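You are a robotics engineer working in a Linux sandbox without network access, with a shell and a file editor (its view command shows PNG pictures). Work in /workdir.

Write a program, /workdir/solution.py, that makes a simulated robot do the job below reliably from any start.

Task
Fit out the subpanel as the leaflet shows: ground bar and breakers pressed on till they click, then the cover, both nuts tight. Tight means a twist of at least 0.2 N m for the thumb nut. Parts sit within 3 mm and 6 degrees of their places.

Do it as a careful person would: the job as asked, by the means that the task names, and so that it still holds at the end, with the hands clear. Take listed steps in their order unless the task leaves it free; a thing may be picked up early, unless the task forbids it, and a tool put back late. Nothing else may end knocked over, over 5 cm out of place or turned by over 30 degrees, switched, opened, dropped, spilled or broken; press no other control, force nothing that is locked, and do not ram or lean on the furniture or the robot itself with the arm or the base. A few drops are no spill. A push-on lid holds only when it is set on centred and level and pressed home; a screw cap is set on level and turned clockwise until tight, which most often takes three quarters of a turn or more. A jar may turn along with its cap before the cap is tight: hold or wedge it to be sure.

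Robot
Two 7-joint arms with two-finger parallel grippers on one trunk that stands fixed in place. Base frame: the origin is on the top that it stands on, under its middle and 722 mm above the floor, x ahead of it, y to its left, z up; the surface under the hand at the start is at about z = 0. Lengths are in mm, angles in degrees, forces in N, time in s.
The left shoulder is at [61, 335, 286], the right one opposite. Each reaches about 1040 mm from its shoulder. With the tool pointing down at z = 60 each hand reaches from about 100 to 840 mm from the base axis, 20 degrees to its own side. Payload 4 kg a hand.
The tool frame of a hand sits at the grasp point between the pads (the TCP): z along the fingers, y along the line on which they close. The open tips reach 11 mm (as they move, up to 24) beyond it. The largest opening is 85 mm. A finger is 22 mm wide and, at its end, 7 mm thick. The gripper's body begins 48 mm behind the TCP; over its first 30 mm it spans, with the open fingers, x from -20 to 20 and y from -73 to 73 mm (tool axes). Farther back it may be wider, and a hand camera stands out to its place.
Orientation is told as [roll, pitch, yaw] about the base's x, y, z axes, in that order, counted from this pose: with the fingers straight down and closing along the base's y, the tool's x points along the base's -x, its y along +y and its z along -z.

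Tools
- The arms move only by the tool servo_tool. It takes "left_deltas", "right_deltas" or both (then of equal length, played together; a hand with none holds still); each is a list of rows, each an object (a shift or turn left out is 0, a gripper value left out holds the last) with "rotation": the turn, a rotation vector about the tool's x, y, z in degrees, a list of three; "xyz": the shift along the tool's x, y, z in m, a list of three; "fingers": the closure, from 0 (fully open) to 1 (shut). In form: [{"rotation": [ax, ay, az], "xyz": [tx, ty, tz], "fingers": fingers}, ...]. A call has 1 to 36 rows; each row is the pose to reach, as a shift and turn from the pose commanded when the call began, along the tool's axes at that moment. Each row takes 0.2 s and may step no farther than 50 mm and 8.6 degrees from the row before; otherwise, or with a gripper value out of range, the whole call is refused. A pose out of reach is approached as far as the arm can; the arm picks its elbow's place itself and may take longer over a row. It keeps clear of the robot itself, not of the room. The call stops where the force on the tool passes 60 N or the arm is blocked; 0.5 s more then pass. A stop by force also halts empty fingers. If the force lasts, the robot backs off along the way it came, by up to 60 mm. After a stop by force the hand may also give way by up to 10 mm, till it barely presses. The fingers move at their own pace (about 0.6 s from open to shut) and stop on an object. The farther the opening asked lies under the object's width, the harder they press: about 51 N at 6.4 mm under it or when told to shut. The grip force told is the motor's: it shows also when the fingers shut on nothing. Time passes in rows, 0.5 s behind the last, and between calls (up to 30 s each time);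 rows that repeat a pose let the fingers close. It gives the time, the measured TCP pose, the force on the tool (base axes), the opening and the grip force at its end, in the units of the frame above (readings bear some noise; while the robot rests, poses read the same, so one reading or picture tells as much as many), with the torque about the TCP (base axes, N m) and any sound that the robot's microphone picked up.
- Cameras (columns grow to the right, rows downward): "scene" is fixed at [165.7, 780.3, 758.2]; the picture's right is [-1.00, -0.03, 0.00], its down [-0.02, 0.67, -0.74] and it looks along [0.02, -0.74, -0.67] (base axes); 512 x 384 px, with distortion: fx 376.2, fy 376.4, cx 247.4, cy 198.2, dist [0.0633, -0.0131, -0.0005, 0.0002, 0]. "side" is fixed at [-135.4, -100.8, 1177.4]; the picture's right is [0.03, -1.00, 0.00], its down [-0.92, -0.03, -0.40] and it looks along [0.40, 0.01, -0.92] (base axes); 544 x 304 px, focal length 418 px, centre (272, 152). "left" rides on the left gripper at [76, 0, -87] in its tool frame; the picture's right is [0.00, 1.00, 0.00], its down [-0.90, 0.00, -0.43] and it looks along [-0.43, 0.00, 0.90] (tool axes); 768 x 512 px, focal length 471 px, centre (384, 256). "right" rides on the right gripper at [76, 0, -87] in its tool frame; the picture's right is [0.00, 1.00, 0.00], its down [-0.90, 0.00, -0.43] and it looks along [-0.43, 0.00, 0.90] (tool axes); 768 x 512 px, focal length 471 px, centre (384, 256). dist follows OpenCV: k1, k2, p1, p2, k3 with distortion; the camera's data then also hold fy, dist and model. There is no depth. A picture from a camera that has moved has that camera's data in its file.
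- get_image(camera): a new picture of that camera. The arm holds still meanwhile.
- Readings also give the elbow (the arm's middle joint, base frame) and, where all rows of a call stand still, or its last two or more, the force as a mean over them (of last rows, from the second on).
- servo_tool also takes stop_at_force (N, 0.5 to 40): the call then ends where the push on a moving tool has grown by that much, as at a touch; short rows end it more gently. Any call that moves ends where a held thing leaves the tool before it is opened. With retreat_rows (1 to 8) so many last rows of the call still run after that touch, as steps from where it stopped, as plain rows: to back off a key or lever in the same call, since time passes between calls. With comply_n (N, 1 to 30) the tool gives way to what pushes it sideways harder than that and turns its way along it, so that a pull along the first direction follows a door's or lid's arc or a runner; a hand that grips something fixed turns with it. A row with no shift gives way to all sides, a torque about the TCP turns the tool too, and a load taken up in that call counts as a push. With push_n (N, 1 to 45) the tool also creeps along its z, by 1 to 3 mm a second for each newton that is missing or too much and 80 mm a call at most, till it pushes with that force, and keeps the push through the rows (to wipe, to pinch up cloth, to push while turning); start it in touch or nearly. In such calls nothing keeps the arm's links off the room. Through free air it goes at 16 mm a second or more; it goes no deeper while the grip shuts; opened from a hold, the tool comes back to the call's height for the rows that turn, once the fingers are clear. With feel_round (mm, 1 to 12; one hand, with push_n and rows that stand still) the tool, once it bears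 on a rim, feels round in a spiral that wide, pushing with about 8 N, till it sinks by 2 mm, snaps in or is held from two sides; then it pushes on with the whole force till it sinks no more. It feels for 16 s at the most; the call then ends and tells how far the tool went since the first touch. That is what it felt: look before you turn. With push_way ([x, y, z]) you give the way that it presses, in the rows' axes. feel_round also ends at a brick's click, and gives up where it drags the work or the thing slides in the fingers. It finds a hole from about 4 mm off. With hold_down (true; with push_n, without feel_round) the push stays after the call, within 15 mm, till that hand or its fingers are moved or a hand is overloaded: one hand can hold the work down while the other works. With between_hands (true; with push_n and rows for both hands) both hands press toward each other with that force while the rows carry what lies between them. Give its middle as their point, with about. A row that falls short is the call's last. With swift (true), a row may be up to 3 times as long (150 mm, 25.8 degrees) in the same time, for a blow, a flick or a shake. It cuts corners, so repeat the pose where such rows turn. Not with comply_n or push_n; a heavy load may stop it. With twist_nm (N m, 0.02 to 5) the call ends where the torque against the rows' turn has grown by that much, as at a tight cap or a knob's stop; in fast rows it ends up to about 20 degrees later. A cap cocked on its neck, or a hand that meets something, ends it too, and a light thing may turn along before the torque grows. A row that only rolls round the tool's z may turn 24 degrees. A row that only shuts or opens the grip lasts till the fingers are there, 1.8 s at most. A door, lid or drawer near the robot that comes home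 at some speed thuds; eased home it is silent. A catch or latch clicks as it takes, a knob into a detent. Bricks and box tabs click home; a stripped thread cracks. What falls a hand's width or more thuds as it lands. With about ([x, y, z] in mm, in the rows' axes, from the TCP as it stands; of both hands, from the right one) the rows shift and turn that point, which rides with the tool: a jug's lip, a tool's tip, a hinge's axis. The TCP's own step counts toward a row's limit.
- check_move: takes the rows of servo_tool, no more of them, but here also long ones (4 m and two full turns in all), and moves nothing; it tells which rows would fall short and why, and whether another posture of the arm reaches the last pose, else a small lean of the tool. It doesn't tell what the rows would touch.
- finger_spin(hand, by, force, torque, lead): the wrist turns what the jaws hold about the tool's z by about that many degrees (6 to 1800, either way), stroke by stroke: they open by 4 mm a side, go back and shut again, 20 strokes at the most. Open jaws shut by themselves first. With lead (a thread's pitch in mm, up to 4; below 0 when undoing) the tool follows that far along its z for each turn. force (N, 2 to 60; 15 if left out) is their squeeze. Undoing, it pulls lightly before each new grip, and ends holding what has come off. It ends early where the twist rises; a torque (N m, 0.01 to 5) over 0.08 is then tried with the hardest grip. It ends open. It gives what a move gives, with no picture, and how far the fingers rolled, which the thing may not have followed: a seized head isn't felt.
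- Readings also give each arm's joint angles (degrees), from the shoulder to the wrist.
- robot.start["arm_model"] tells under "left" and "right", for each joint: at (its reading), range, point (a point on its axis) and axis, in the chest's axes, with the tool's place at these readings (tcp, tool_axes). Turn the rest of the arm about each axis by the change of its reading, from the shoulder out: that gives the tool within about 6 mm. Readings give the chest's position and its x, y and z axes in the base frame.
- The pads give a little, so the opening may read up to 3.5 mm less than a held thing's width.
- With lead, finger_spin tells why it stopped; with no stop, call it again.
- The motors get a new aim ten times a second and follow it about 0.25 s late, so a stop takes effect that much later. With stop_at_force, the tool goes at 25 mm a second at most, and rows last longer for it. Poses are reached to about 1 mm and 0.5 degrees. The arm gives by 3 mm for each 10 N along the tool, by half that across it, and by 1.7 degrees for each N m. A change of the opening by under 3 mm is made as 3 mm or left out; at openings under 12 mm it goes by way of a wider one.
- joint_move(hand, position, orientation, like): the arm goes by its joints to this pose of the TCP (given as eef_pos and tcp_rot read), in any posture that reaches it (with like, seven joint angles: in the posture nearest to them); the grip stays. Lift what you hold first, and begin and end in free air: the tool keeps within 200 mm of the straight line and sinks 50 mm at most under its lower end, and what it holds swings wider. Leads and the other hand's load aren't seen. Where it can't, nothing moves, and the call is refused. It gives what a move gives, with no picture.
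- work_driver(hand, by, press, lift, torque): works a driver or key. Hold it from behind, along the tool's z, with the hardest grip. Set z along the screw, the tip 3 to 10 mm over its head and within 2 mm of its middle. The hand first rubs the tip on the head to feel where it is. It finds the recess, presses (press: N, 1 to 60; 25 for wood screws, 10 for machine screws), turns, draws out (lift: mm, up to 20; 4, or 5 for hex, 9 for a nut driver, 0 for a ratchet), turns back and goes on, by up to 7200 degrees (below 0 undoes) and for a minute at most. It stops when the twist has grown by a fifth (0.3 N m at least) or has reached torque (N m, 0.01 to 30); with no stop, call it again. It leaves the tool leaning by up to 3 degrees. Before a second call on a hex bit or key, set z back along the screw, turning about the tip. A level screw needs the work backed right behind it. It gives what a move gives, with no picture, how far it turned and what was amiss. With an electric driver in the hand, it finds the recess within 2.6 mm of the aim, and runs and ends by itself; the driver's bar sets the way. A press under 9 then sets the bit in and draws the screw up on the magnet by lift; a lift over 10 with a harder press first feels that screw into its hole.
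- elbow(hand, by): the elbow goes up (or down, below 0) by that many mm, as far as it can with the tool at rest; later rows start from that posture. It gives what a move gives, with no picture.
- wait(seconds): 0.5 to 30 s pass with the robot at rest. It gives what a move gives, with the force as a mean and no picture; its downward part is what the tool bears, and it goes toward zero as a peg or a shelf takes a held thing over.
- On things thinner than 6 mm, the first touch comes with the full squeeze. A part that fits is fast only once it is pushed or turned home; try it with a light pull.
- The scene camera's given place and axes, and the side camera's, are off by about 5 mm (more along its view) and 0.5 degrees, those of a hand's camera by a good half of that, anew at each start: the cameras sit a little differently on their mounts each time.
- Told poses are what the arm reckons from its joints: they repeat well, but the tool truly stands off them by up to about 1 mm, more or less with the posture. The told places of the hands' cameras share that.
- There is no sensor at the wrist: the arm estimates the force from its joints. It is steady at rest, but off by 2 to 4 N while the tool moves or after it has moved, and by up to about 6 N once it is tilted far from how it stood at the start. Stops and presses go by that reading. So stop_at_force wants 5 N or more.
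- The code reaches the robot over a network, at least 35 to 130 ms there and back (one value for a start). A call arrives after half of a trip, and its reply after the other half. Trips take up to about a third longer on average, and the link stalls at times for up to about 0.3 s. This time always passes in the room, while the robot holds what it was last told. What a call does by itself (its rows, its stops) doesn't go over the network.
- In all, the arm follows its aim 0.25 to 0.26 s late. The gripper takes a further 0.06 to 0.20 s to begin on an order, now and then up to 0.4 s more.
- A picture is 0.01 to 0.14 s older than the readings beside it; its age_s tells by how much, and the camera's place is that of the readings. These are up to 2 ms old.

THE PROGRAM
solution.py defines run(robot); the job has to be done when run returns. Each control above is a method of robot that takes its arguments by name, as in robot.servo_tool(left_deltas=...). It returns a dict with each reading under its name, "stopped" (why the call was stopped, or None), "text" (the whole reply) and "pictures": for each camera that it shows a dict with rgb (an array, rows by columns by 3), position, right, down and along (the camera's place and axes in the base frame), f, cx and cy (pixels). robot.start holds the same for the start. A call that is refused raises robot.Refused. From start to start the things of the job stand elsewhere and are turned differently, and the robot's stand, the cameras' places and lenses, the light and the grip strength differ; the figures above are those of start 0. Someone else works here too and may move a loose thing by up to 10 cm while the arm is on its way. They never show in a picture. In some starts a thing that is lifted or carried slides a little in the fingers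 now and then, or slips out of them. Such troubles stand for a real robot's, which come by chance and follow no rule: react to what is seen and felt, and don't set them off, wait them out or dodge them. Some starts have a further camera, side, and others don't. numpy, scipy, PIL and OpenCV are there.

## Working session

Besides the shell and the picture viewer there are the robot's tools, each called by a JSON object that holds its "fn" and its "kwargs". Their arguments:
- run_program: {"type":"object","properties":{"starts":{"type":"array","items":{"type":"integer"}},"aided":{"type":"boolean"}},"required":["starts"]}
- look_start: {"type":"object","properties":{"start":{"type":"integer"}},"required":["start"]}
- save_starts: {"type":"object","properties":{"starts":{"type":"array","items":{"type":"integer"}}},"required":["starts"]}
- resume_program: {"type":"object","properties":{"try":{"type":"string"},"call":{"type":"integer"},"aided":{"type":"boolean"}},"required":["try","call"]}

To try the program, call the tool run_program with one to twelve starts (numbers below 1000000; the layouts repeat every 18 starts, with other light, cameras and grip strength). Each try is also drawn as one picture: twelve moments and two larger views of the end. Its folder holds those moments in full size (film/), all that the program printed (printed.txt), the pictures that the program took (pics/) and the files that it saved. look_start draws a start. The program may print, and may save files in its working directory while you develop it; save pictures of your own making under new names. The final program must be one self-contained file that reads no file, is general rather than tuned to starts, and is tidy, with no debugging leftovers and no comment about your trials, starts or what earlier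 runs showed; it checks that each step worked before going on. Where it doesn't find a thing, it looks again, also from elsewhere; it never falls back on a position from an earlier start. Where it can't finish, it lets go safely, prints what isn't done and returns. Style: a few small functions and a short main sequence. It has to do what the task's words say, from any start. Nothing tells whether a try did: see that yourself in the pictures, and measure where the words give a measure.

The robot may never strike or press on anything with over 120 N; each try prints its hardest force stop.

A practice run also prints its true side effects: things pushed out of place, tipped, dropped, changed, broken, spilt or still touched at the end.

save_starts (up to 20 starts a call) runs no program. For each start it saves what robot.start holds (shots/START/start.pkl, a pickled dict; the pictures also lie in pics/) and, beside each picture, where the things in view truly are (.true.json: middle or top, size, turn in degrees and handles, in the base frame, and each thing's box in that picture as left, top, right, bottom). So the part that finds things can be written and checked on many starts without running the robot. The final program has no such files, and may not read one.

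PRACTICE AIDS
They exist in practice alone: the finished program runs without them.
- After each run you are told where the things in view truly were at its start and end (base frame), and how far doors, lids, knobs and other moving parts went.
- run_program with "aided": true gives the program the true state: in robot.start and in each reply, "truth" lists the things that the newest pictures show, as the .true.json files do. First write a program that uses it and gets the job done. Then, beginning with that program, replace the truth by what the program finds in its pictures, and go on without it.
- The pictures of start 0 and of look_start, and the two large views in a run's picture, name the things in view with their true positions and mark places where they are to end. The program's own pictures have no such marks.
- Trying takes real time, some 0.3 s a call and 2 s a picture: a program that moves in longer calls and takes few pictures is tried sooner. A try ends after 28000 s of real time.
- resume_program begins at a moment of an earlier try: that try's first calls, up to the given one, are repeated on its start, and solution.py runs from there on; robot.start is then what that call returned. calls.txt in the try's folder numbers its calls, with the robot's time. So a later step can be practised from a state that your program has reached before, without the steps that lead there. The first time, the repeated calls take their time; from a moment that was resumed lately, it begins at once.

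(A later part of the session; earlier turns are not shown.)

```bash
cd /workdir && cat src/i_job.py
```

```text
# ---------------------------------------------------------------- handling a part

def look_at_held(bench, hand):
    """Measures how the thing sits in the fingers, in which it can slide and swing."""
    view, held, tool = bench.picture(hand), hand.held, hand.pose
    model, slips = held.kind.model, np.array([3, 1, 3, 2, 5, 2])
    place, met, _ = fit([view], model, tool @ held.place, slips * [.1, 1, .1, .3, .1, .3], tool, (10, 6, 3))
    if met < .78 or norm(at(place, model.middle) - at(tool @ held.place, model.middle)) > 2.5:
        fits = [fit([view], model, tool @ pose(x, 0, z, pitch=swing) @ held.place, slips, tool, (20, 12, 6, 3))
                for x, z, swing in product((-12, -6, 0, 6, 12), (0, 7), (-12, 0, 12))]
        outward = [found for found in fits if (inv(tool) @ found[0] @ inv(held.place))[2, 3] > -3]
        place, met, _ = max([(place, met + .06, None)] + outward, key=lambda found: found[1])
    if met < .38:
        raise Setback(f'the {held.kind.name} cannot be made out in the fingers')
    held.place = inv(tool) @ place


def look_again(bench, hand, thing, postures):
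    """Goes to a posture above the thing and makes sure that it still lies there."""
    planned = thing.place
    bench.go(hand, postures)
    if thing not in bench.recognise(bench.picture(hand)) and thing in bench.loose:
        view = bench.view_of(hand, thing.middle, 330)
        if view and thing not in bench.recognise(view) and thing in bench.loose:
            bench.lose(thing)
        bench.go(hand, postures)
    if thing not in bench.loose or norm(step_between(planned, thing.place)) > 20:
        raise Setback(f'the {thing.kind.name} does not lie as expected')


def pick(bench, hand, thing, grasp, spare):
    """Takes the thing from above, and lifts it."""
    site, name = site_of(bench, thing, spare), thing.kind.name
    gripping, lifted, back = site.tools(grasp)
    bench.misses[hand, grasp] += 1
    if site.room(Space(hand.arm, bench.obstacles(thing, site.inside), site.opening(grasp)), grasp) < -2:
        raise Setback(f'there is no room to take the {name} this way')
    hand.open(site.opening(grasp))
    hand.reach(back)
    hand.slide(gripping, stride=5, stop_at_force=10)
    if norm(step_between(hand.pose, gripping)) < 4:
        hand.open(0)
    if abs(hand.width - grasp.width) > 4.5:
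        hand.open(site.opening(grasp))
        bench.doubt(thing)
        raise Setback(f'the fingers missed the {name}')
    bench.loose.remove(thing)
    hand.held, hand.planned = Thing(thing.kind, inv(hand.pose) @ thing.place), grasp
    hand.reach(lifted, stride=12)
    bench.misses.clear()
    look_at_held(bench, hand)


def lower(hand, place, pauses):
    """Lowers the held thing to the place till it bears, truing it up at the heights given."""
    tool = place @ inv(hand.held.place)
    hand.reach(pose(z=hand.height_over(place)) @ tool)
    height = hand.aim[2, 3] - tool[2, 3]
    for pause in [pause for pause in pauses if pause < height] + [-4]:
        if hand.slide(pose(z=pause - height) @ hand.aim, stride=4 if pause > 0 else 2, stop_at_force=8)['stopped']:
            return
        height = pause
        if pause > 0:
            hand.settle(place)


def draw_back(hand, kind, grasp):
    """Takes the open hand away from a thing that it held by this grasp."""
    hand.slide(Site(kind, hand.pose @ inv(grasp.tool), []).tools(grasp)[2], stride=10)


def let_go(hand, spare):
    """Takes the push off the held thing, opens and draws back."""
    hand.slide(pose(z=hand.pose[2, 3] - hand.aim[2, 3]) @ hand.aim)
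    kind, grasp, hand.held = hand.held.kind, hand.grasp(), None
    hand.open(hand.width + spare)
    draw_back(hand, kind, grasp)


def set_down(bench, hand, place):
    look_at_held(bench, hand)
    lower(hand, place, (12,))
    if hand.height_over(place) > 7:
        bench.rest.append(peg(*place[:2, 3], 30, (0, 30)))
        raise Setback('something is in the way on the bench')
    bench.loose.append(Thing(hand.held.kind, place))
    let_go(hand, ROOMY)


def insert(bench, hand, seat, proud):
    """Brings the held part down onto its seat, or to so many mm above it; feels for the way if it catches."""
    start = hand.pose
    for _ in range(3):
        look_at_held(bench, hand)
        lower(hand, seat, (66, 19))
        for feeling in ({}, {'feel_round': 2}, {}, {'feel_round': 3}):
            if hand.height_over(seat) > proud:
                hand.bear_down(**feeling)
        if hand.height_over(seat) <= proud:
            return
        hand.reach(pose(z=start[2, 3] - hand.aim[2, 3]) @ hand.aim)
    raise Setback(f'the {hand.held.kind.name} does not go into its place')


def press(bench, hand, latched):
    """Presses straight down, harder and harder, till so many parts are latched."""
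    resting = hand.force
    for _ in range(12):
        if bench.latched() < latched and hand.force[2] < 50:
            hand.slide(pose(*.08 * (hand.force - resting)[:2], -2.2) @ hand.aim, stride=1.5)


def press_home(bench, hand, seat):
    latched, sounds = bench.latched(), bench.sounds.copy()
    insert(bench, hand, seat, 5.5)
    press(bench, hand, latched + 1)
    if not {'snap', 'click'} & set(bench.sounds - sounds):
        raise Setback(f'the {hand.held.kind.name} did not click')
    let_go(hand, CRAMPED)


def press_again(bench, thing, latched):
    """Presses on a fitted part with shut fingers."""
    site = Site(thing.kind, thing.place, thing.kind.pressing)
    for grasp, hand in product(site.grasps, bench.hands):
        above = site.tools(grasp)[1]
        if len(postures := hand.arm.postures(above)) and len(hand.arm.postures(site.tools(grasp)[0])):
            bench.park(bench.other(hand))
            hand.open(0)
            bench.go(hand, postures)
            hand.slide(pose(z=-3) @ site.tools(grasp)[0], stride=4, stop_at_force=8)
            press(bench, hand, latched)
            return hand.reach(above)


def secure(bench):
    """If a part was heard to pop out, presses on the fitted ones, those near the latest first."""
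    parts = [thing for thing in bench.fitted if thing.kind.pressing]
    covered = any(thing.kind is COVER for thing in bench.fitted)
    for thing in sorted(parts, key=lambda thing: norm(thing.middle - bench.fitted[-1].middle)):
        if bench.latched() < len(parts) and not (covered and thing.kind is BAR):
            press_again(bench, thing, len(parts))
    bench.sounds['pop'] -= len(parts) - bench.latched()


def lay_on(bench, hand, seat):
    insert(bench, hand, seat, 3)
    let_go(hand, CRAMPED)


THREAD, NUT_RUN = 1, 1400                   # a nut that binds before it has turned so far is not down
TIGHT = .3                                  # N m
NUT_GRIP, NUT_CLEAR = 24, 33


def swing_room(bench, hand, centre, way):
    """How far the hand can turn about a stud: clockwise if the way is 1, the other way if it is -1."""
    space = Space(hand.arm, MAST + bench.walls + bench.leaflet + bench.other(hand).solids(), NUT_CLEAR)
    angles = hand.angles[None]
    for degrees in range(0, 70, 10):
        angles, reached = hand.arm.follow(angles, swung(hand.aim, centre, way * (degrees + 10)))
        if not reached[0] or space.room(angles)[0] < 0:
            break
    return degrees


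def wind(bench, hand, most):
    """Turns the held nut stroke by stroke, by so many degrees at most; returns how far, and whether it is tight."""
    centre, way, turned = (hand.pose @ hand.held.place)[:3, 3], np.sign(most), 0
    ahead, behind = swing_room(bench, hand, centre, way), swing_room(bench, hand, centre, -way)
    for _ in range(100):
        resting = hand.twist
        gone = hand.swing(centre, way * ahead, THREAD, twist_nm=TIGHT)
        turned += gone
        if way * (hand.twist - resting) > TIGHT or abs(turned) >= abs(most):
            break
        hand.open(NUT_CLEAR)
        hand.swing(centre, -way * behind - gone)
        hand.open(NUT_GRIP)
        ahead, behind = ahead + behind, 0
        if hand.width < NUT_GRIP + .7:
            raise Setback('the thumb nut has left the fingers')
    return turned, way * (hand.twist - resting) > TIGHT


def screw_on(bench, hand, seat):
    insert(bench, hand, seat, 10)
    turned, tight = wind(bench, hand, 3200)
    if not tight or turned < NUT_RUN:
        wind(bench, hand, -turned - 360)
        raise Setback('the thumb nut did not come tight')
    let_go(hand, CRAMPED)


# ---------------------------------------------------------------- the job

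STEPS = ([(BAR, [pose(0, 50, 2.5, yaw) for yaw in (0, 180)], press_home)]
         + [(BREAKERS[colour], [pose(np.mean(slot_span(slot)), -26, 16)], press_home)
            for slot, colour in SLOT_COLOURS.items()]
         + [(COVER, [pose(z=66)], lay_on)]
         + [(NUT, [pose(side * STUD_X, 0, 68)], screw_on) for side in (-1, 1)])


def choose(bench, kind, seats):
    """A planner and its next move: for the handiest part of this kind, or else for a thing in its way."""
    parts = sorted((thing for thing in bench.loose if thing.kind is kind),
                   key=lambda thing: norm(thing.middle - bench.box[:3, 3]))
    parts = [part for part in parts if part.askew] or parts
    planners = [Planner(bench, part, [bench.box @ seat for seat in seats]) for part in parts]
    for spare, stops, planner in product((ROOMY, CRAMPED + 2), range(4), planners):
        if move := planner.next_move(stops, spare):
            return planner, move
    for part in parts:
        for thing in sorted(bench.loose, key=lambda thing: norm(thing.middle - part.middle))[1:]:
            if norm(thing.middle - part.middle) < 130 and thing.kind is not COVER:
                if move := (planner := Planner(bench, thing, [])).next_move(1, ROOMY):
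                    return planner, move
        bench.lose(part)
    raise Impasse(f'no {kind.name} can be reached' if parts else f'no {kind.name} is to be seen')


def advance(bench, kind, seats, fasten):
    """Takes a part one move on toward its seat; tells whether it is now fitted."""
    bench.search([kind])
    planner, (_, hand, grasp, site, end) = choose(bench, kind, seats)
    bench.park(bench.other(hand))
    hand.open(site.opening(grasp))
    look_again(bench, hand, planner.thing, planner.option(hand, site, grasp)[2])
    pick(bench, hand, planner.thing, grasp, site.spare)
    postures, seated = planner.option(hand, end, hand.grasp())[1], end in planner.seats
    if postures is None and seated:
        raise Setback(f'the {kind.name} sits askew in the fingers')
    bench.go(hand, planner.option(hand, end, grasp)[1] if postures is None else postures)
    if seated:
        seat = hand.box @ inv(bench.box) @ end.place
        fasten(bench, hand, seat)
        bench.fitted.append(Thing(kind, seat))
        bench.wanted.remove(kind)
    else:
        set_down(bench, hand, end.place)
    return seated


def put_aside(bench, hand):
    """Sets the held thing down on a free spot of the bench, or where it is if none can be reached."""
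    planner = Planner(bench, Thing(hand.held.kind, hand.pose @ hand.held.place), [])
    options = (planner.option(hand, site, grasp)[1] for grasp in (hand.grasp(), hand.planned)
               for sites in planner.stops for site in sites if grasp.suits(site.place))
    for postures in islice((postures for postures in options if postures is not None), 3):
        with suppress(Impasse):
            bench.go(hand, postures)
            break
    hand.slide(pose(z=-hand.pose[2, 3]) @ hand.aim, stride=5, stop_at_force=8)
    bench.clues.append(hand.pose[:3, 3])
    let_go(hand, ROOMY)


def recover(bench):
    """Gets both hands empty and up in free air."""
    for hand in bench.hands * 4:
        with suppress(Setback):
            if hand.held:
                hand.open(0)
            if hand.held and hand.width < 4:
                bench.clues.append(hand.pose[:3, 3])
                hand.held = None
            hand.rise()
            if hand.held:
                put_aside(bench, hand)


def install(bench, kind, seats, fasten):
    """Fits one part, setback after setback, as long as there is hope."""
    patience, fitted = 24, False
    while patience > 0 and not any(hand.held for hand in bench.hands):
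        patience -= 1
        try:
            if fitted := fitted or advance(bench, kind, seats, fasten):
                return secure(bench)
        except Setback as setback:
            print(f'Setback: {setback}.')
            patience -= 6 * isinstance(setback, Impasse)
            recover(bench)
    raise Setback(f'the {kind.name} could not be fitted')


def run(robot):
    bench = Bench(robot, [kind for kind, _, _ in STEPS])
    try:
        bench.survey()
        bench.search(bench.wanted)
        for step in STEPS:
            install(bench, *step)
        print('The subpanel is fitted out.')
    except Setback as setback:
        recover(bench)
        print(f'Stopped: {setback}. Not fitted: {", ".join(kind.name for kind in bench.wanted)}.')
    for hand in bench.hands:
        with suppress(Setback):
            bench.park(hand)
```

{"fn": "run_program", "kwargs": {"starts": [8,26,14,32,53,17,1,20,39,46]}}

```text
start 8: the program ran to its end; ended at 1102 s after 461 calls; force stops 0; side effects: none; picture: runs/015_start8/film.png
truly, at the start (base frame, mm): panel cover middle [881.0, -68.0, 19.0], turned 3.0 degrees; forty amp breaker middle [183.0, -45.0, 25.0], turned -110.0 degrees; twenty amp breaker middle [118.0, -202.0, 12.0], turned 167.0 degrees; twenty amp breaker middle [406.0, -226.0, 12.0], turned -66.0 degrees; fifteen amp breaker middle [575.0, 152.0, 12.0], turned -109.0 degrees; twenty amp breaker middle [375.0, 65.0, 12.0], turned -83.0 degrees; fifteen amp breaker middle [112.0, 202.0, 12.0], turned -68.0 degrees; fifteen amp breaker middle [368.0, 340.0, 12.0], turned 90.0 degrees; ground bar middle [253.0, 99.0, 8.0], turned 159.0 degrees; thumb nut middle [98.0, 10.0, 9.0], turned -92.0 degrees; thumb nut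 middle [80.0, -117.0, 9.0], turned 165.0 degrees; subpanel leaflet middle [651.0, 336.0, 133.0], turned -4.0 degrees
truly, at the end (base frame, mm): panel cover middle [881.0, -68.0, 19.0], turned 3.0 degrees; forty amp breaker middle [183.0, -45.0, 25.0], turned -110.0 degrees; twenty amp breaker middle [118.0, -202.0, 12.0], turned 167.0 degrees; twenty amp breaker middle [406.0, -226.0, 12.0], turned -66.0 degrees; fifteen amp breaker middle [575.0, 152.0, 12.0], turned -109.0 degrees; twenty amp breaker middle [375.0, 65.0, 12.0], turned -83.0 degrees; fifteen amp breaker middle [112.0, 202.0, 12.0], turned -68.0 degrees; fifteen amp breaker middle [368.0, 340.0, 12.0], turned 90.0 degrees; ground bar middle [253.0, 99.0, 8.0], turned 159.0 degrees; thumb nut middle [329.0, -89.0, 9.0], turned -149.0 degrees; thumb nut middle [451.0, 0.0, 76.0], turned 105.0 degrees; batten rest middle [809.0, -41.0, 6.0], turned -21.0 degrees; subpanel leaflet middle [651.0, 336.0, 133.0], turned -4.0 degrees
abort time

start 26: the program ran to its end; ended at 1102 s after 481 calls; force stops 0; side effects: none; picture: runs/015_start26/film.png
truly, at the start (base frame, mm): panel cover middle [881.0, -68.0, 19.0], turned 3.0 degrees; forty amp breaker middle [183.0, -45.0, 25.0], turned -110.0 degrees; twenty amp breaker middle [118.0, -202.0, 12.0], turned 167.0 degrees; twenty amp breaker middle [406.0, -226.0, 12.0], turned -66.0 degrees; fifteen amp breaker middle [575.0, 152.0, 12.0], turned -109.0 degrees; twenty amp breaker middle [375.0, 65.0, 12.0], turned -83.0 degrees; fifteen amp breaker middle [112.0, 202.0, 12.0], turned -68.0 degrees; fifteen amp breaker middle [368.0, 340.0, 12.0], turned 90.0 degrees; ground bar middle [253.0, 99.0, 8.0],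 turned 159.0 degrees; thumb nut middle [98.0, 10.0, 9.0], turned -92.0 degrees; thumb nut middle [80.0, -117.0, 9.0], turned 165.0 degrees; subpanel leaflet middle [651.0, 336.0, 133.0], turned -4.0 degrees
truly, at the end (base frame, mm): panel cover middle [881.0, -68.0, 19.0], turned 3.0 degrees; forty amp breaker middle [183.0, -45.0, 25.0], turned -110.0 degrees; twenty amp breaker middle [118.0, -202.0, 12.0], turned 167.0 degrees; twenty amp breaker middle [406.0, -226.0, 12.0], turned -66.0 degrees; fifteen amp breaker middle [575.0, 152.0, 12.0], turned -109.0 degrees; twenty amp breaker middle [375.0, 65.0, 12.0], turned -83.0 degrees; fifteen amp breaker middle [112.0, 202.0, 12.0], turned -68.0 degrees; fifteen amp breaker middle [368.0, 340.0, 12.0], turned 90.0 degrees; ground bar middle [253.0, 99.0, 8.0], turned 159.0 degrees; thumb nut middle [98.0, 10.0, 9.0], turned -92.0 degrees; thumb nut middle [451.0, 0.0, 80.0], turned 125.0 degrees; batten rest middle [809.0, -41.0, 6.0], turned -21.0 degrees; subpanel leaflet middle [651.0, 336.0, 133.0], turned -4.0 degrees
abort time

start 14: the program ran to its end; ended at 1100 s after 526 calls; force stops 0; side effects: wj nut2 is still touched; picture: runs/015_start14/film.png
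truly, at the start (base frame, mm): panel cover middle [882.0, -202.0, 24.0], turned -82.0 degrees; forty amp breaker middle [422.0, -279.0, 25.0], turned -115.0 degrees; twenty amp breaker middle [288.0, -277.0, 12.0], turned -101.0 degrees; twenty amp breaker middle [684.0, 102.0, 12.0], turned 173.0 degrees; fifteen amp breaker middle [280.0, 59.0, 12.0], turned 11.0 degrees; twenty amp breaker middle [126.0, -68.0, 12.0], turned 153.0 degrees; fifteen amp breaker middle [432.0, -29.0, 12.0], turned 123.0 degrees; fifteen amp breaker middle [237.0, 186.0, 12.0], turned -60.0 degrees; ground bar middle [428.0, 82.0, 8.0], turned 180.0 degrees; thumb nut middle [445.0, -190.0, 9.0], turned -95.0 degrees; thumb nut middle [357.0, -147.0, 9.0], turned 118.0 degrees; subpanel leaflet middle [680.0, 298.0, 133.0], turned -7.0 degrees
truly, at the end (base frame, mm): panel cover middle [882.0, -202.0, 24.0], turned -82.0 degrees; forty amp breaker middle [422.0, -279.0, 25.0], turned -115.0 degrees; twenty amp breaker middle [288.0, -277.0, 12.0], turned -101.0 degrees; twenty amp breaker middle [684.0, 102.0, 12.0], turned 173.0 degrees; fifteen amp breaker middle [280.0, 59.0, 12.0], turned 11.0 degrees; twenty amp breaker middle [126.0, -68.0, 12.0], turned 153.0 degrees; fifteen amp breaker middle [432.0, -29.0, 12.0], turned 123.0 degrees; fifteen amp breaker middle [237.0, 186.0, 12.0], turned -60.0 degrees; ground bar middle [428.0, 82.0, 8.0], turned 180.0 degrees; thumb nut middle [501.0, -50.0, 78.0], turned -66.0 degrees; thumb nut middle [759.0, -50.0, 82.0], turned -117.0 degrees; batten rest middle [917.0, -95.0, 6.0], turned 4.0 degrees; subpanel leaflet middle [680.0, 298.0, 133.0], turned -7.0 degrees
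abort time

start 32: the program ran to its end; ended at 1102 s after 474 calls; force stops 0; side effects: none; picture: runs/015_start32/film.png
truly, at the start (base frame, mm): panel cover middle [882.0, -202.0, 24.0], turned -82.0 degrees; forty amp breaker middle [422.0, -279.0, 25.0], turned -115.0 degrees; twenty amp breaker middle [288.0, -277.0, 12.0], turned -101.0 degrees; twenty amp breaker middle [684.0, 102.0, 12.0], turned 173.0 degrees; fifteen amp breaker middle [280.0, 59.0, 12.0], turned 11.0 degrees; twenty amp breaker middle [126.0, -68.0, 12.0], turned 153.0 degrees; fifteen amp breaker middle [432.0, -29.0, 12.0], turned 123.0 degrees; fifteen amp breaker middle [237.0, 186.0, 12.0], turned -60.0 degrees; ground bar middle [428.0, 82.0, 8.0], turned 180.0 degrees; thumb nut middle [445.0, -190.0, 9.0], turned -95.0 degrees; thumb nut middle [357.0, -147.0, 9.0], turned 118.0 degrees
truly, at the end (base frame, mm): panel cover middle [882.0, -202.0, 24.0], turned -82.0 degrees; forty amp breaker middle [422.0, -279.0, 25.0], turned -115.0 degrees; twenty amp breaker middle [288.0, -277.0, 12.0], turned -101.0 degrees; twenty amp breaker middle [684.0, 102.0, 12.0], turned 173.0 degrees; fifteen amp breaker middle [280.0, 59.0, 12.0], turned 11.0 degrees; twenty amp breaker middle [126.0, -68.0, 12.0], turned 153.0 degrees; fifteen amp breaker middle [432.0, -29.0, 12.0], turned 123.0 degrees; fifteen amp breaker middle [237.0, 186.0, 12.0], turned -60.0 degrees; ground bar middle [428.0, 82.0, 8.0], turned 180.0 degrees; thumb nut middle [269.0, -91.0, 9.0], turned -50.0 degrees; thumb nut middle [501.0, -50.0, 80.0], turned 18.0 degrees; subpanel leaflet middle [680.0, 298.0, 133.0], turned -7.0 degrees; batten rest middle [917.0, -95.0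, 6.0], turned 4.0 degrees
abort time

start 53: the program ran to its end; ended at 1102 s after 602 calls; force stops 0; side effects: none; picture: runs/015_start53/film.png
truly, at the start (base frame, mm): panel cover middle [927.0, -162.0, 24.0], turned -56.0 degrees; forty amp breaker middle [140.0, -94.0, 25.0], turned 43.0 degrees; twenty amp breaker middle [312.0, -252.0, 12.0], turned -132.0 degrees; twenty amp breaker middle [336.0, 215.0, 12.0], turned 112.0 degrees; fifteen amp breaker middle [327.0, 81.0, 12.0], turned -17.0 degrees; twenty amp breaker middle [503.0, -204.0, 12.0], turned 163.0 degrees; fifteen amp breaker middle [148.0, 72.0, 12.0], turned 6.0 degrees; fifteen amp breaker middle [447.0, 63.0, 12.0], turned -111.0 degrees; ground bar middle [229.0, 208.0, 8.0], turned -84.0 degrees; thumb nut middle [311.0, 6.0, 9.0], turned 33.0 degrees; thumb nut middle [360.0, -74.0, 9.0], turned -175.0 degrees; subpanel leaflet middle [685.0, 290.0, 133.0], turned -5.0 degrees
truly, at the end (base frame, mm): panel cover middle [927.0, -162.0, 24.0], turned -56.0 degrees; forty amp breaker middle [140.0, -94.0, 25.0], turned 43.0 degrees; twenty amp breaker middle [312.0, -252.0, 12.0], turned -132.0 degrees; twenty amp breaker middle [336.0, 215.0, 12.0], turned 112.0 degrees; fifteen amp breaker middle [327.0, 81.0, 12.0], turned -17.0 degrees; twenty amp breaker middle [503.0, -204.0, 12.0], turned 163.0 degrees; fifteen amp breaker middle [148.0, 72.0, 12.0], turned 6.0 degrees; fifteen amp breaker middle [447.0, 63.0, 12.0], turned -111.0 degrees; ground bar middle [229.0, 208.0, 8.0], turned -84.0 degrees; thumb nut middle [361.0, -89.0, 9.0], turned -7.0 degrees; thumb nut middle [501.0, -50.0, 77.0], turned 154.0 degrees
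abort time

start 17: the program ran to its end; ended at 1101 s after 861 calls; force stops 0; side effects: wj nut1 is still touched; picture: runs/015_start17/film.png
truly, at the start (base frame, mm): panel cover middle [927.0, -162.0, 24.0], turned -56.0 degrees; forty amp breaker middle [140.0, -94.0, 25.0], turned 43.0 degrees; twenty amp breaker middle [312.0, -252.0, 12.0], turned -132.0 degrees; twenty amp breaker middle [336.0, 215.0, 12.0], turned 112.0 degrees; fifteen amp breaker middle [327.0, 81.0, 12.0], turned -17.0 degrees; twenty amp breaker middle [503.0, -204.0, 12.0], turned 163.0 degrees; fifteen amp breaker middle [148.0, 72.0, 12.0], turned 6.0 degrees; fifteen amp breaker middle [447.0, 63.0, 12.0], turned -111.0 degrees; ground bar middle [229.0, 208.0, 8.0], turned -84.0 degrees; thumb nut middle [311.0, 6.0, 9.0], turned 33.0 degrees; thumb nut middle [360.0, -74.0, 9.0], turned -175.0 degrees; subpanel leaflet middle [685.0, 290.0, 133.0], turned -5.0 degrees
truly, at the end (base frame, mm): panel cover middle [927.0, -162.0, 24.0], turned -56.0 degrees; forty amp breaker middle [140.0, -94.0, 25.0], turned 43.0 degrees; twenty amp breaker middle [312.0, -252.0, 12.0], turned -132.0 degrees; twenty amp breaker middle [336.0, 215.0, 12.0], turned 112.0 degrees; fifteen amp breaker middle [327.0, 81.0, 12.0], turned -17.0 degrees; twenty amp breaker middle [503.0, -204.0, 12.0], turned 163.0 degrees; fifteen amp breaker middle [148.0, 72.0, 12.0], turned 6.0 degrees; fifteen amp breaker middle [447.0, 63.0, 12.0], turned -111.0 degrees; ground bar middle [229.0, 208.0, 8.0], turned -84.0 degrees; thumb nut middle [759.0, -50.0, 83.0], turned 35.0 degrees; thumb nut middle [501.0, -50.0, 78.0], turned -98.0 degrees; batten rest middle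 [927.0, -63.0, 6.0], turned 14.0 degrees; subpanel leaflet middle [685.0, 290.0, 133.0], turned -5.0 degrees
abort time

start 1: the program ran to its end; ended at 1100 s after 487 calls; force stops 0; side effects: wj nut2 is still touched; picture: runs/015_start1/film.png
truly, at the start (base frame, mm): panel cover middle [217.0, -579.0, 20.0], turned 138.0 degrees; forty amp breaker middle [145.0, 196.0, 25.0], turned 20.0 degrees; twenty amp breaker middle [241.0, 304.0, 12.0], turned 161.0 degrees; twenty amp breaker middle [360.0, 67.0, 12.0], turned 95.0 degrees; fifteen amp breaker middle [133.0, -16.0, 12.0], turned -83.0 degrees; twenty amp breaker middle [231.0, 27.0, 12.0], turned 89.0 degrees; fifteen amp breaker middle [331.0, 179.0, 12.0], turned 146.0 degrees; fifteen amp breaker middle [477.0, 180.0, 12.0], turned -32.0 degrees; ground bar middle [400.0, 313.0, 8.0], turned -176.0 degrees; thumb nut middle [562.0, -33.0, 9.0], turned 75.0 degrees; thumb nut middle [429.0, -29.0, 9.0], turned -22.0 degrees; subpanel leaflet middle [546.0, -290.0, 133.0], turned -80.0 degrees
truly, at the end (base frame, mm): panel cover middle [299.0, -180.0, 78.0], turned -90.0 degrees; forty amp breaker middle [145.0, 196.0, 25.0], turned 20.0 degrees; twenty amp breaker middle [241.0, 304.0, 12.0], turned 161.0 degrees; twenty amp breaker middle [360.0, 67.0, 12.0], turned 95.0 degrees; fifteen amp breaker middle [133.0, -16.0, 12.0], turned -83.0 degrees; twenty amp breaker middle [231.0, 27.0, 12.0], turned 89.0 degrees; fifteen amp breaker middle [331.0, 179.0, 12.0], turned 146.0 degrees; fifteen amp breaker middle [477.0, 180.0, 12.0], turned -32.0 degrees; ground bar middle [400.0, 313.0, 8.0], turned -176.0 degrees; thumb nut middle [562.0, -33.0,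 9.0], turned 75.0 degrees; thumb nut middle [300.0, -51.0, 82.0], turned -134.0 degrees; subpanel leaflet middle [546.0, -290.0, 133.0], turned -80.0 degrees
abort time

start 20: the program ran to its end; ended at 1102 s after 453 calls; force stops 0; side effects: none; picture: runs/015_start20/film.png
truly, at the start (base frame, mm): panel cover middle [323.0, -477.0, 20.0], turned -75.0 degrees; forty amp breaker middle [496.0, 195.0, 25.0], turned 152.0 degrees; twenty amp breaker middle [286.0, 340.0, 12.0], turned -135.0 degrees; twenty amp breaker middle [429.0, 355.0, 12.0], turned 121.0 degrees; fifteen amp breaker middle [22.0, 109.0, 12.0], turned 8.0 degrees; twenty amp breaker middle [383.0, 7.0, 12.0], turned -90.0 degrees; fifteen amp breaker middle [387.0, 168.0, 12.0], turned 35.0 degrees; fifteen amp breaker middle [19.0, 217.0, 12.0], turned 81.0 degrees; ground bar middle [426.0, -118.0, 8.0], turned -32.0 degrees; thumb nut middle [116.0, 105.0, 9.0], turned 18.0 degrees; thumb nut middle [450.0, 67.0, 9.0], turned 160.0 degrees; subpanel leaflet middle [617.0, -196.0, 133.0], turned -85.0 degrees; batten rest middle [334.0, -449.0, 6.0], turned -96.0 degrees
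truly, at the end (base frame, mm): panel cover middle [250.0, -131.0, 78.0], turned -90.0 degrees; forty amp breaker middle [496.0, 195.0, 25.0], turned 152.0 degrees; twenty amp breaker middle [286.0, 340.0, 12.0], turned -135.0 degrees; twenty amp breaker middle [429.0, 355.0, 12.0], turned 121.0 degrees; fifteen amp breaker middle [22.0, 109.0, 12.0], turned 8.0 degrees; twenty amp breaker middle [383.0, 7.0, 12.0], turned -90.0 degrees; fifteen amp breaker middle [387.0, 168.0, 12.0], turned 35.0 degrees; fifteen amp breaker middle [19.0, 217.0, 12.0], turned 81.0 degrees; ground bar middle [426.0, -118.0, 8.0], turned -32.0 degrees; thumb nut middle [250.0, -1.0, 78.0], turned -37.0 degrees; thumb nut middle [450.0, 67.0, 9.0], turned 160.0 degrees; subpanel leaflet middle [617.0, -196.0, 133.0], turned -85.0 degrees
abort time

start 39: the program ran to its end; ended at 1101 s after 612 calls; force stops 0; side effects: none; picture: runs/015_start39/film.png
truly, at the start (base frame, mm): panel cover middle [318.0, -605.0, 21.0], turned 111.0 degrees; forty amp breaker middle [342.0, -53.0, 25.0], turned 137.0 degrees; twenty amp breaker middle [596.0, 36.0, 12.0], turned -62.0 degrees; twenty amp breaker middle [70.0, 108.0, 12.0], turned 163.0 degrees; fifteen amp breaker middle [470.0, -148.0, 12.0], turned -100.0 degrees; twenty amp breaker middle [91.0, -94.0, 12.0], turned 180.0 degrees; fifteen amp breaker middle [391.0, 87.0, 12.0], turned -105.0 degrees; fifteen amp breaker middle [240.0, 158.0, 12.0], turned -85.0 degrees; ground bar middle [241.0, 17.0, 8.0], turned 77.0 degrees; thumb nut middle [213.0, -102.0, 9.0], turned 123.0 degrees; thumb nut middle [462.0, -26.0, 9.0], turned -168.0 degrees; batten rest middle [327.0, -542.0, 6.0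], turned -65.0 degrees; subpanel leaflet middle [669.0, -320.0, 133.0], turned -95.0 degrees
truly, at the end (base frame, mm): panel cover middle [301.0, -280.0, 78.0], turned -90.0 degrees; forty amp breaker middle [342.0, -53.0, 25.0], turned 137.0 degrees; twenty amp breaker middle [596.0, 36.0, 12.0], turned -62.0 degrees; twenty amp breaker middle [70.0, 108.0, 12.0], turned 163.0 degrees; fifteen amp breaker middle [470.0, -148.0, 12.0], turned -100.0 degrees; twenty amp breaker middle [91.0, -94.0, 12.0], turned 180.0 degrees; fifteen amp breaker middle [391.0, 87.0, 12.0], turned -105.0 degrees; fifteen amp breaker middle [240.0, 158.0, 12.0], turned -85.0 degrees; ground bar middle [241.0, 17.0, 8.0], turned 77.0 degrees; thumb nut middle [300.0, -151.0, 83.0], turned 135.0 degrees; thumb nut middle [462.0, -26.0, 9.0], turned -168.0 degrees; subpanel leaflet middle [669.0, -320.0, 133.0], turned -95.0 degrees; batten rest middle [327.0, -542.0, 6.0], turned -65.0 degrees
abort time

start 46: the program ran to its end; ended at 1108 s after 613 calls; force stops 0; side effects: none; picture: runs/015_start46/film.png
truly, at the start (base frame, mm): panel cover middle [486.0, -492.0, 24.0], turned -95.0 degrees; forty amp breaker middle [-36.0, 166.0, 25.0], turned 164.0 degrees; twenty amp breaker middle [305.0, 202.0, 12.0], turned -137.0 degrees; twenty amp breaker middle [181.0, 114.0, 12.0], turned -70.0 degrees; fifteen amp breaker middle [134.0, -15.0, 12.0], turned -166.0 degrees; twenty amp breaker middle [428.0, -64.0, 12.0], turned 72.0 degrees; fifteen amp breaker middle [106.0, 208.0, 12.0], turned -17.0 degrees; fifteen amp breaker middle [-81.0, -115.0, 12.0], turned -25.0 degrees; ground bar middle [318.0, 64.0, 8.0], turned -31.0 degrees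; thumb nut middle [267.0, 1.0, 9.0], turned -61.0 degrees; thumb nut middle [130.0, -166.0, 9.0], turned 159.0 degrees; subpanel leaflet middle [650.0, 10.0, 133.0], turned -47.0 degrees; batten rest middle [502.0, -457.0, 6.0], turned -53.0 degrees
truly, at the end (base frame, mm): panel cover middle [340.0, -199.0, 78.0], turned -45.0 degrees; forty amp breaker middle [-36.0, 166.0, 25.0], turned 164.0 degrees; twenty amp breaker middle [305.0, 202.0, 12.0], turned -137.0 degrees; twenty amp breaker middle [181.0, 114.0, 12.0], turned -70.0 degrees; fifteen amp breaker middle [134.0, -15.0, 12.0], turned -166.0 degrees; twenty amp breaker middle [428.0, -64.0, 12.0], turned 72.0 degrees; fifteen amp breaker middle [106.0, 208.0, 12.0], turned -17.0 degrees; fifteen amp breaker middle [-81.0, -115.0, 12.0], turned -25.0 degrees; ground bar middle [318.0, 64.0, 8.0], turned -31.0 degrees; thumb nut middle [248.0, -107.0, 77.0], turned -54.0 degrees; thumb nut middle [130.0, -166.0, 9.0], turned 159.0 degrees
abort time
```

```bash
cd /workdir && cat src/g_bench.py src/e_kinds.py
```

```text
# ---------------------------------------------------------------- knowing the bench

NEAR_ROOM = np.array([(x, side * y) for x, y in ((540, 252), (312, 480), (-300, 480)) for side in (-1, 1)])
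SURVEY = [(330, 130), (680, 160), (380, 520), (60, 560), (40, 140)]     # mirrored for the right hand
ROUND_BOX = [((100, 30), 400, 90), ((-90, -30), 250, 180), ((-100, 30), 400, 270), ((90, -30), 250, 0)]
ASKEW_MATCH, FAIR_MATCH, GOOD_MATCH, SURE_MATCH = .3, .42, .52, .62


class Thing:
    def __init__(self, kind, place, score=1., askew=False):
        self.kind, self.place, self.score = kind, place, score
        self.askew = askew                  # it does not lie flat on the bench

    @property
    def middle(self):
        return at(self.place, self.kind.model.middle)

    def solids(self):
        return placed(self.kind.hull, self.place)


def solids_of(things):
    return [solid for thing in things for solid in thing.solids()]


def walls_round(points, yaws):
    """Walls, facing these ways, round points on the bench."""
    return [block(((points @ pose(yaw=yaw)[:2, 0]).max(), 3000), 3000, 3000, place=pose(yaw=yaw)) for yaw in yaws]


def camera_tools(target, distance, lean):
    """Tool poses from which the camera looks at the target, leaning by so much."""
    return [pose(*target, yaw=bearing, pitch=lean) @ pose(z=distance) @ DOWN @ pose(yaw=roll) @ inv(CAMERA)
            for bearing, roll in product(range(0, 360, 30), (0, 90, 180, 270) if lean else (0,))]


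class Bench:
    """The two hands, and what they have seen."""

    def __init__(self, robot, parts):
        readings, self.sounds = dict(robot.start), Counter()
        self.hands = [Hand(robot, side, readings, self.sounds) for side in ('left', 'right')]
        self.misses = Counter()             # tries to take a part since the last that worked, by hand and grasp
        self.wanted = list(parts)           # the kinds of the parts that are not fitted yet
        self.loose, self.fitted, self.leaflet = [], [], []
        self.top = None                     # corners of the bench top
        self.walls = walls_round(NEAR_ROOM, range(0, 360, 45))
        self.clues = []                     # points near which parts went missing
        self.rest = []                      # the room that the cover's rest may take
        self.box = None

    def other(self, hand):
        return self.hands[hand is self.hands[0]]

    def latched(self):
        """How many parts have clicked in and not popped out again."""
        return self.sounds['snap'] + self.sounds['click'] - self.sounds['pop']

    def spots(self, margin, spacing=30):
        """A grid of points on the bench top, so far from its edges."""
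        grid = product(range(-90, 1000, spacing), range(-810, 900, spacing))
        return np.array([(x, y, 8.) for x, y in grid if cv2.pointPolygonTest(self.top, (x, y), True) > margin])

    def fixtures(self, inside=False):
        box = [] if self.box is None else placed(BOX.hull if inside else CLOSED_BOX, self.box)
        return self.leaflet + box + solids_of(self.fitted)

    def in_box(self, thing):
        return bool((np.abs(at(inv(self.box), thing.middle)[:2]) < (145, 85)).all())

    def obstacles(self, without=None, inside=False):
        loose = solids_of(thing for thing in self.loose if thing is not without)
        return MAST + self.walls + self.fixtures(inside) + loose

    def space(self, hand):
        """The room for long moves, which keep well above the bench."""
        floor = block(3000, 3000, 290 if self.box is None else 55)
        obstacles = self.obstacles() + self.other(hand).solids() + [floor]
        return Space(hand.arm, obstacles, hand.width, hand.held.solids() if hand.held else ())

    def go(self, hand, postures):
        """Moves the arm to the easiest of these postures to which there is a way."""
        space = self.space(hand)
        for posture in postures[np.argsort(hand.effort(postures))][:3]:
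            for detour in range(3):
                if not (stops := space.route(hand.angles, posture, detour)):
                    break
                with suppress(Refusal):
                    return hand.travel(stops)
        raise Impasse(f'the {hand.side} arm found no free way')

    def park(self, hand):
        if np.abs(hand.angles - REST_POSTURE)[:6].max() > 15:
            self.go(hand, np.r_[REST_POSTURE[:6], np.clip(hand.angles[6], -120, 120)][None])

    def picture(self, hand):
        picture = hand.call('get_image', camera=hand.side)['pictures'][hand.side]
        in_the_way = MAST + self.other(hand).solids() + hand.arm.links(hand.angles)[:3]
        return View(picture, hand, in_the_way + placed(fingers(hand.width), hand.pose))

    def view_of(self, hand, target, distance, heading=None):
        """A picture of the target, with the camera standing out toward the heading; or None."""
        self.park(self.other(hand))
        if hand.width < FULL_OPEN - 5:
            hand.open(FULL_OPEN)
        space = self.space(hand)
        for lean in (0, 15, 30, 42):
            tools = [tool for tool in camera_tools(target, distance / np.cos(np.radians(lean)), lean)
                     if tool[2, 2] < -.4 and (heading is None or at(pose(yaw=-heading), tool[:3, 0])[0] > .6)]
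            postures = np.vstack([np.zeros((0, 7))] + [hand.arm.postures(tool) for tool in tools])
            if len(postures) and (room := space.room(postures)).max() > 10:
                with suppress(Setback):
                    self.go(hand, postures[room > 10])
                    return self.picture(hand)
        return None

    def recognise(self, view):
        """Brings the loose things up to date: checks those known, looks for others, returns those seen."""
        view = view.behind(self.fixtures())
        seen = [thing for thing in list(self.loose) if thing.askew or self.confirm(view, thing)]
        view = view.behind(solids_of(thing for thing in seen if thing.score > SURE_MATCH and thing.kind is not NUT))
        for kind in dict.fromkeys(self.wanted):
            for pixel in view.blobs(kind.labels, *kind.areas):
                place, score = kind.find_at(view, pixel)
                thing = Thing(kind, place, score)
                if score > GOOD_MATCH and outline(view, kind.model, place)[4] > .55 and not self.in_box(thing):
                    seen.append(self.admit(thing, seen))
        return [thing for thing in self.loose if thing in seen]

    def confirm(self, view, thing):
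        """Refines a known thing's place if the view shows it; forgets it if the view shows bare bench."""
        kind = thing.kind
        if outline(view, kind.model, thing.place)[4] > .3:
            view = view.behind(solids_of(other for other in self.loose if other is not thing))
            if outline(view, kind.model, thing.place)[4] > .55:
                place, score = kind.match(view, thing.place)
                if score > FAIR_MATCH:
                    thing.place, thing.score = place, score
                    return True
            if bare(view, kind.model, thing.place):
                self.lose(thing)
        return False

    def lose(self, thing):
        self.loose.remove(thing)
        self.clues.append(thing.middle)

    def doubt(self, thing):
        """Forgets a thing that lay askew, as no later picture would correct its place."""
        if thing.askew:
            self.lose(thing)

    def admit(self, new, seen):
        """Takes in a thing just found, unless a better match lies there; returns it as it is kept."""
        rivals = [thing for thing in self.loose if norm(thing.middle - new.middle) < 35]
        if any(new.score < min(thing.score, 1 if thing in seen else SURE_MATCH) + .05 for thing in rivals):
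            return None
        kept = next((thing for thing in rivals if thing.kind is new.kind), new)
        kept.place, kept.score, kept.askew = new.place, new.score, new.askew
        self.loose = [thing for thing in self.loose if thing not in rivals] + [kept]
        if new.kind is COVER and not self.rest:
            self.rest = [peg(*new.middle[:2], 250, (0, 30))]
        return kept

    def missing(self):
        return list(Counter(self.wanted) - Counter(thing.kind for thing in self.loose))

    def recognise_askew(self, views, kind):
        """Looks for one thing of this kind that lies in the box, on it or against something."""
        known, tried, best = Body(MAST + solids_of(self.loose + self.fitted)), [], (None, ASKEW_MATCH)
        for point in crossings(views, kind.labels, kind.areas):
            if known.distance(point) > 0 and all(norm(point - other) > 10 for other in tried):
                tried.append(point)
                place, score = kind.find_askew([view for view in views if view.shows(*view.project(point[None]))], point)
                if score > best[1] and known.distance(at(place, kind.model.middle)) > 3:
                    best = place, score
        if best[0] is not None:
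            self.loose.append(Thing(kind, best[0], GOOD_MATCH, askew=True))

    def inspect(self, point, sides):
        """Looks for the missing parts round a point, from so many sides."""
        views = []
        for bearing in range(0, 360, 360 // sides):
            target = at(pose(*point[:2], yaw=bearing), (80 * (sides > 1), 0, 0))
            for hand in sorted(self.hands, key=lambda hand: abs(norm(hand.arm.shoulder - point) - 500)):
                if self.missing() and (view := self.view_of(hand, target, 400)):
                    self.recognise(view)
                    views.append(view)
                    break
        for kind in self.missing():
            self.recognise_askew(views, kind)

    def search(self, kinds):
        """Looks for missing parts where they last were, and for those of these kinds all over."""
        clues, self.clues = self.clues[::-1][:3], []
        for clue in clues:
            self.inspect(clue, 3)
        lacking = set(kinds) - {thing.kind for thing in self.loose}
        middle = self.box[:3, 3]
        spots = sorted(self.spots(0, 230), key=lambda spot: norm(spot - (clues + [middle])[0]))
        stations = [(middle, 3)] * bool(clues) + [(spot, 1) for spot in spots] * bool(clues or lacking or kinds[1:])
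        for point, sides in stations + [(spot, 3) for spot in [middle] + spots] * bool(lacking):
            if set(kinds) & set(self.missing()):
                self.inspect(point, sides)

    def survey(self):
        """Looks over the bench from high up, and finds the box, the leaflet and the parts."""
        for hand in self.hands:
            hand.reach(pose(z=max(0, 400 - hand.pose[2, 3])) @ hand.pose)
        views, boxes = [], []
        for heading in (None, 90, 270):
            for (hand, side), (x, y) in product(zip(self.hands, (1, -1)), SURVEY):
                if view := self.view_of(hand, (x, side * y, 0), 520, heading):
                    views.append(view)
                    boxes += [BOX.find_at(view, pixel) for pixel in view.blobs(BOX.labels, *BOX.areas)]
            self.box, score = max(boxes, key=lambda match: match[1], default=(None, 0))
            if score > GOOD_MATCH:
                break
            self.box = None
        else:
            raise Setback('the box was not found')
        self.top = find_top(views)
        yaw = np.degrees(np.arctan2(self.box[1, 0], self.box[0, 0]))
        self.walls = walls_round(np.vstack([NEAR_ROOM, self.top]), yaw + np.arange(0, 360, 90))
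        self.leaflet = placed(LEAFLET, find_leaflet([view.behind(self.fixtures()) for view in views], self.box))
        views = [view for hand in self.hands for view in self.calibrate(hand)] + views
        for view in views[::-1]:
            self.recognise(view)

    def calibrate(self, hand):
        """Measures the camera's mount and the box together, from pictures all round the box."""
        views = []
        for swing in (0, 45, 90):
            for (x, y), distance, heading in ROUND_BOX:
                if view := self.view_of(hand, at(self.box, (x, y, 30)), distance + swing / 2, heading + swing):
                    views.append(view)
            if len(views) > 2:
                hand.box, met, mount = fit([view.behind(self.leaflet) for view in views], BOX.model, self.box,
                                           (5, 5, .3, .05, .05, 1), None, (16, 10, 6, 4, 2, 2), (3, 3, 3, .3, .3, .3))
                if met > SURE_MATCH:
                    hand.mount = mount
                    self.box = hand.box
                    return views
        raise Setback(f'the {hand.side} camera could not measure the box')

# ---------------------------------------------------------------- finding and gripping each sort of thing

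ALL_ROUND = np.arange(-165, 181, 15)


class Grasp:
    """A way to hold a thing: the tool's pose in the thing's frame, and the width between the pads."""

    def __init__(self, tool, width, lean=0):
        self.tool, self.width, self.lean = tool, width, lean

    def suits(self, place):
        """Whether it comes from above, with the pads side by side, at a thing in this place."""
        _, closing, way = place[2, :3] @ self.tool[:3, :3]
        return way < -.47 and abs(closing) < .6


def grasp_pair(tip, closing, way, width, lean):
    """The two grasps, half a turn apart, that bring the fingertips to this point from this way."""
    return [Grasp(frame(np.c_[sign * np.cross(closing, way), sign * closing, way], tip - tip_reach(width) * way),
                  width, abs(lean)) for sign in (1, -1)]


def grasps(solids, centre, room, closing, width, leans=ALL_ROUND):
    """Grasps through a centre, as deep as the palm and the room for the fingertips around it allow."""
    corners = np.vstack([rings.reshape(-1, 3) for rings, _ in solids]) - centre
    body, pads, found = Body(solids), skin_points(fingers(width + 6)[:2], 4), []
    for lean in leans:
        way = turn(closing, lean) @ (Y if closing[2] else -Z)
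        ahead = np.abs(way) > .1
        spare = np.subtract(room, 11 * np.abs(np.cross(closing, way)))[ahead] / np.abs(way[ahead])
        depth = min(*spare, 52 + (corners @ way).min(), 12)
        found += grasp_pair(centre + depth * way, closing, way, width, lean)
    return [grasp for grasp in found if body.distance(at(grasp.tool, pads)).min() > 0]


class Kind:
    """A sort of thing: its shape, the ways it rests, and the patch of colour that gives it away."""

    def __init__(self, name, solids, rests, labels, areas, anchor, hull=None, yaws=24,
                 spread=(8, 8, 0, 0, 0, 10)):
        self.name, self.model, self.hull = name, Model(solids), hull or solids[:3]
        self.labels, self.areas, self.anchor, self.spread = labels, areas, anchor, spread
        self.yaws = np.arange(yaws) * 360 / yaws
        self.skin = skin_points(self.hull, 30)
        self.rests = [self.raised(pose(pitch=pitch, roll=roll) @ pose(*-self.model.middle), 0)
                      for pitch, roll in rests]
        self.fitting, self.carrying = [], []        # grasps that also serve at the seat, and others
        self.awkward = []                           # grasps for cramped places only
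        self.pressing = []                          # ways to set the shut fingers on it

    def raised(self, place, height):
        """The place shifted so that the thing's lowest point is at this height."""
        return pose(z=height - at(place, self.model.corners)[:, 2].min()) @ place

    def match(self, view, guess):
        """A guess refined in the view, and how well it matches there, from 0 to 1."""
        place, met, _ = fit([view], self.model, guess, self.spread, reaches=(10, 5, 2))
        return place, met * overlap(view, self.model, place)[0]

    def find_at(self, view, pixel):
        """The place that best explains a patch of this kind's colour, and how well."""
        guesses = []
        for rest, yaw in product(self.rests, self.yaws):
            place = pose(yaw=yaw) @ rest
            anchor = at(place, self.anchor)
            place = pose(*view.at_height(pixel[None], anchor[2])[0] - anchor) @ place
            guesses.append(overlap(view, self.model, place, play=2))
        guesses.sort(key=lambda guess: -guess[0])
        guesses = [overlap(view, self.model, place, play=3) for _, place in guesses[:5]]
        matches = [self.match(view, place) for score, place in guesses if score > .68]
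        return max(matches, key=lambda match: match[1], default=(None, 0))

    def find_askew(self, views, point):
        """The place, any way up, that best explains a patch of this kind's colour at the point, and how well."""
        dice, centre = np.random.default_rng(0), pose(*self.model.middle)
        places = np.array([pose(*point, yaw) @ frame(rest[:3, :3]) @ pose(*np.negative(self.anchor))
                           for rest, yaw in product(self.rests, range(0, 360, 6))])
        for size in (5, 3.5, 2.5, 1.8, 1.2, .8, .5, .3):
            steps = dice.normal(0, size, (4000, 6)) * dice.random((4000, 1)) * [1.5, 1.5, 1.5, 4, 4, 4]
            pivots = pose(*self.anchor) if size > 2 else centre
            places = places[np.arange(4000) % len(places)] @ pivots @ [screw(step) for step in steps] @ inv(pivots)
            scores = np.mean([likeness(view, self.model, places, .8 + size) for view in views], 0)
            places = places[np.argsort(-scores)[:int(20 + 60 * size)]]
        return places[0], scores.max()


def breaker_kind(name, colour, label):
    solids = breaker(colour)
    kind = Kind(name, solids, [(0, 0), (90, 0), (-90, 0), (0, 90), (0, -90)], [label], (40, 2200), (0, -6.5, 68))
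    half = kind.model.high[0]
    kind.fitting = grasps(solids, (0, 0, 56), (99, 99, 7), Y, 42, (0, 8, -8))
    kind.pressing = [grasp for lean in (0, 8, -8) for grasp in grasp_pair((0, 14, 62), X, turn(Y, lean) @ -Z, 0, lean)]
    for closing, width in ((Y, 72), (X, 2 * half)):
        kind.carrying += grasps(solids, (0, 0, 26), (half - 3, 33, 23), closing, width)
        kind.awkward += grasps(solids, (0, 0, 26), (half - 3, 33, 23), closing, width, ALL_ROUND + 7.5)
    for shoulder in (-35, 35):
        kind.carrying += grasps(solids, (0, shoulder, 24), (half - 3, 11, 99), Z, 48)
    return kind


def bar_kind():
    solids = bar()
    kind = Kind('ground bar', solids, [(0, 0), (90, 0), (-90, 0), (0, 96), (0, -96), (0, 180)],
                [GREEN], (100, 4500), (0, 0, 6), solids[:2])
    kind.fitting = grasps(kind.hull, (0, 0, 27), (57, 99, 4), Y, 12, (0, 8, -8))
    kind.pressing = grasp_pair((0, 0, 32), X, -Z, 0, 0)
    for height, room, closing, width in ((22, (57, 99, 7), Y, 12), (16, (57, 5, 99), Z, 32)):
        kind.carrying += grasps(kind.hull, (0, 0, height), room, closing, width)
        kind.awkward += grasps(kind.hull, (0, 0, height), room, closing, width, ALL_ROUND + 7.5)
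    return kind


def nut_kind():
    kind = Kind('thumb nut', nut(), [(0, 0), (0, 90), (120, 90), (240, 90), (0, 180)], [BLACK, DARK],
                (280, 1400), (0, 0, 10), [block(13, 13, (0, 18))], 12)
    for spin, lean in product(turn(Z, range(0, 180, 30)), [5, -5, 10, -10, *ALL_ROUND]):
        way = turn(Y, lean) @ -Z
        room = np.array([10.5, 0, 3.5 if way[2] > 0 else 5.5 if abs(lean) < 15 else 9])
        tip = 12 * Z + np.sign(way.round(3)) * (room - 11 * np.abs(np.cross(Y, way)))
        (kind.fitting if abs(lean) < 15 else kind.carrying).extend(
            grasp_pair(spin @ tip, spin @ Y, spin @ way, 26, lean))
    return kind


def cover_kind():
    solids = cover()
    kind = Kind('cover', solids, [(0, 0)], [GREEN, RED, BLUE], (1500, 6000), (0, 36.5, -10),
                [block(145, 85, (0, 2)), solids[-1]], 72, (8, 8, 8, 4, 4, 4))
    kind.fitting = grasps(solids[-1:], (0, 11.8, 15), (99, 99, 7.5), Y, 12, (0, 15, -15))
    for closing, width in ((Y, 12), (X, 59)):
        kind.carrying += grasps(solids[-1:], (0, 11.8, 15), (99, 99, 10), closing, width, range(-50, 51, 10))
    return kind


BREAKERS = {'green': breaker_kind('40 A breaker', 'green', GREEN),
            'red': breaker_kind('20 A breaker', 'red', RED),
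            'blue': breaker_kind('15 A breaker', 'blue', BLUE)}
BAR, NUT, COVER = bar_kind(), nut_kind(), cover_kind()
BOX = Kind('box', box(), [(0, 0)], [BLACK], (7000, 35000), (0, -26, 15), box_hull(), 60)


def find_leaflet(views, box_place):
    """The leaflet's place behind the box: where its board hides the bench and its surround does not."""
    xs, ys = np.linspace(-195, 195, 7), np.linspace(15, 280, 6)
    board = at(LEAFLET_BOARD, [(x, y, 0) for x, y in product(xs, ys)])
    surround = np.vstack([at(LEAFLET_BOARD, [(x, y, 0) for x, y in product((-250, -225, 225, 250), ys[:4])]),
                          list(product(xs, (-110, -130), [0]))])
    points, woody = np.vstack([board, surround]), np.arange(len(board) + len(surround)) >= len(board)
    best, dice = np.array([0, 370, 0.]), np.random.default_rng(0)
    for scale in (1, .4, .15, .06):
        tries = best + dice.normal(0, scale * np.array([150, 80, 10]), (1200, 3))
        places = [box_place @ pose(x, y, 0, yaw) for x, y, yaw in tries]
        spread, votes = np.vstack([at(place, points) for place in places]), 0
        for view in views:
            pixels, depth = view.project(spread)
            agrees = (view.label_at(pixels) == WOOD) == np.tile(woody, len(tries))
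            votes = votes + np.where(agrees, 1, -2) * view.shows(pixels, depth)
        winner = votes.reshape(len(tries), -1).sum(1).argmax()
        best = tries[winner]
    return places[winner]


def find_top(views):
    """Corners of an area that is surely bench: the hull of the largest patch that all views show as wood."""
    grid = np.stack(np.meshgrid(np.arange(-300, 1200, 6), np.arange(-1000, 1000, 6), [0.]), 3)[:, :, 0]
    wood, other = False, False
    for view in views:
        pixels, depth = view.project(grid.reshape(-1, 3))
        shown, woody = view.shows(pixels, depth) & (depth < 900), view.label_at(pixels) == WOOD
        wood, other = wood | shown & woody, other | shown & ~woody
    mask = cv2.erode((wood & ~other).reshape(grid.shape[:2]).astype(np.uint8), np.ones((3, 3)))
    _, patches, stats, _ = cv2.connectedComponentsWithStats(mask)
    largest = patches == 1 + stats[1:, cv2.CC_STAT_AREA].argmax()
    return cv2.convexHull(np.float32(grid[largest][:, :2]))[:, 0]
```

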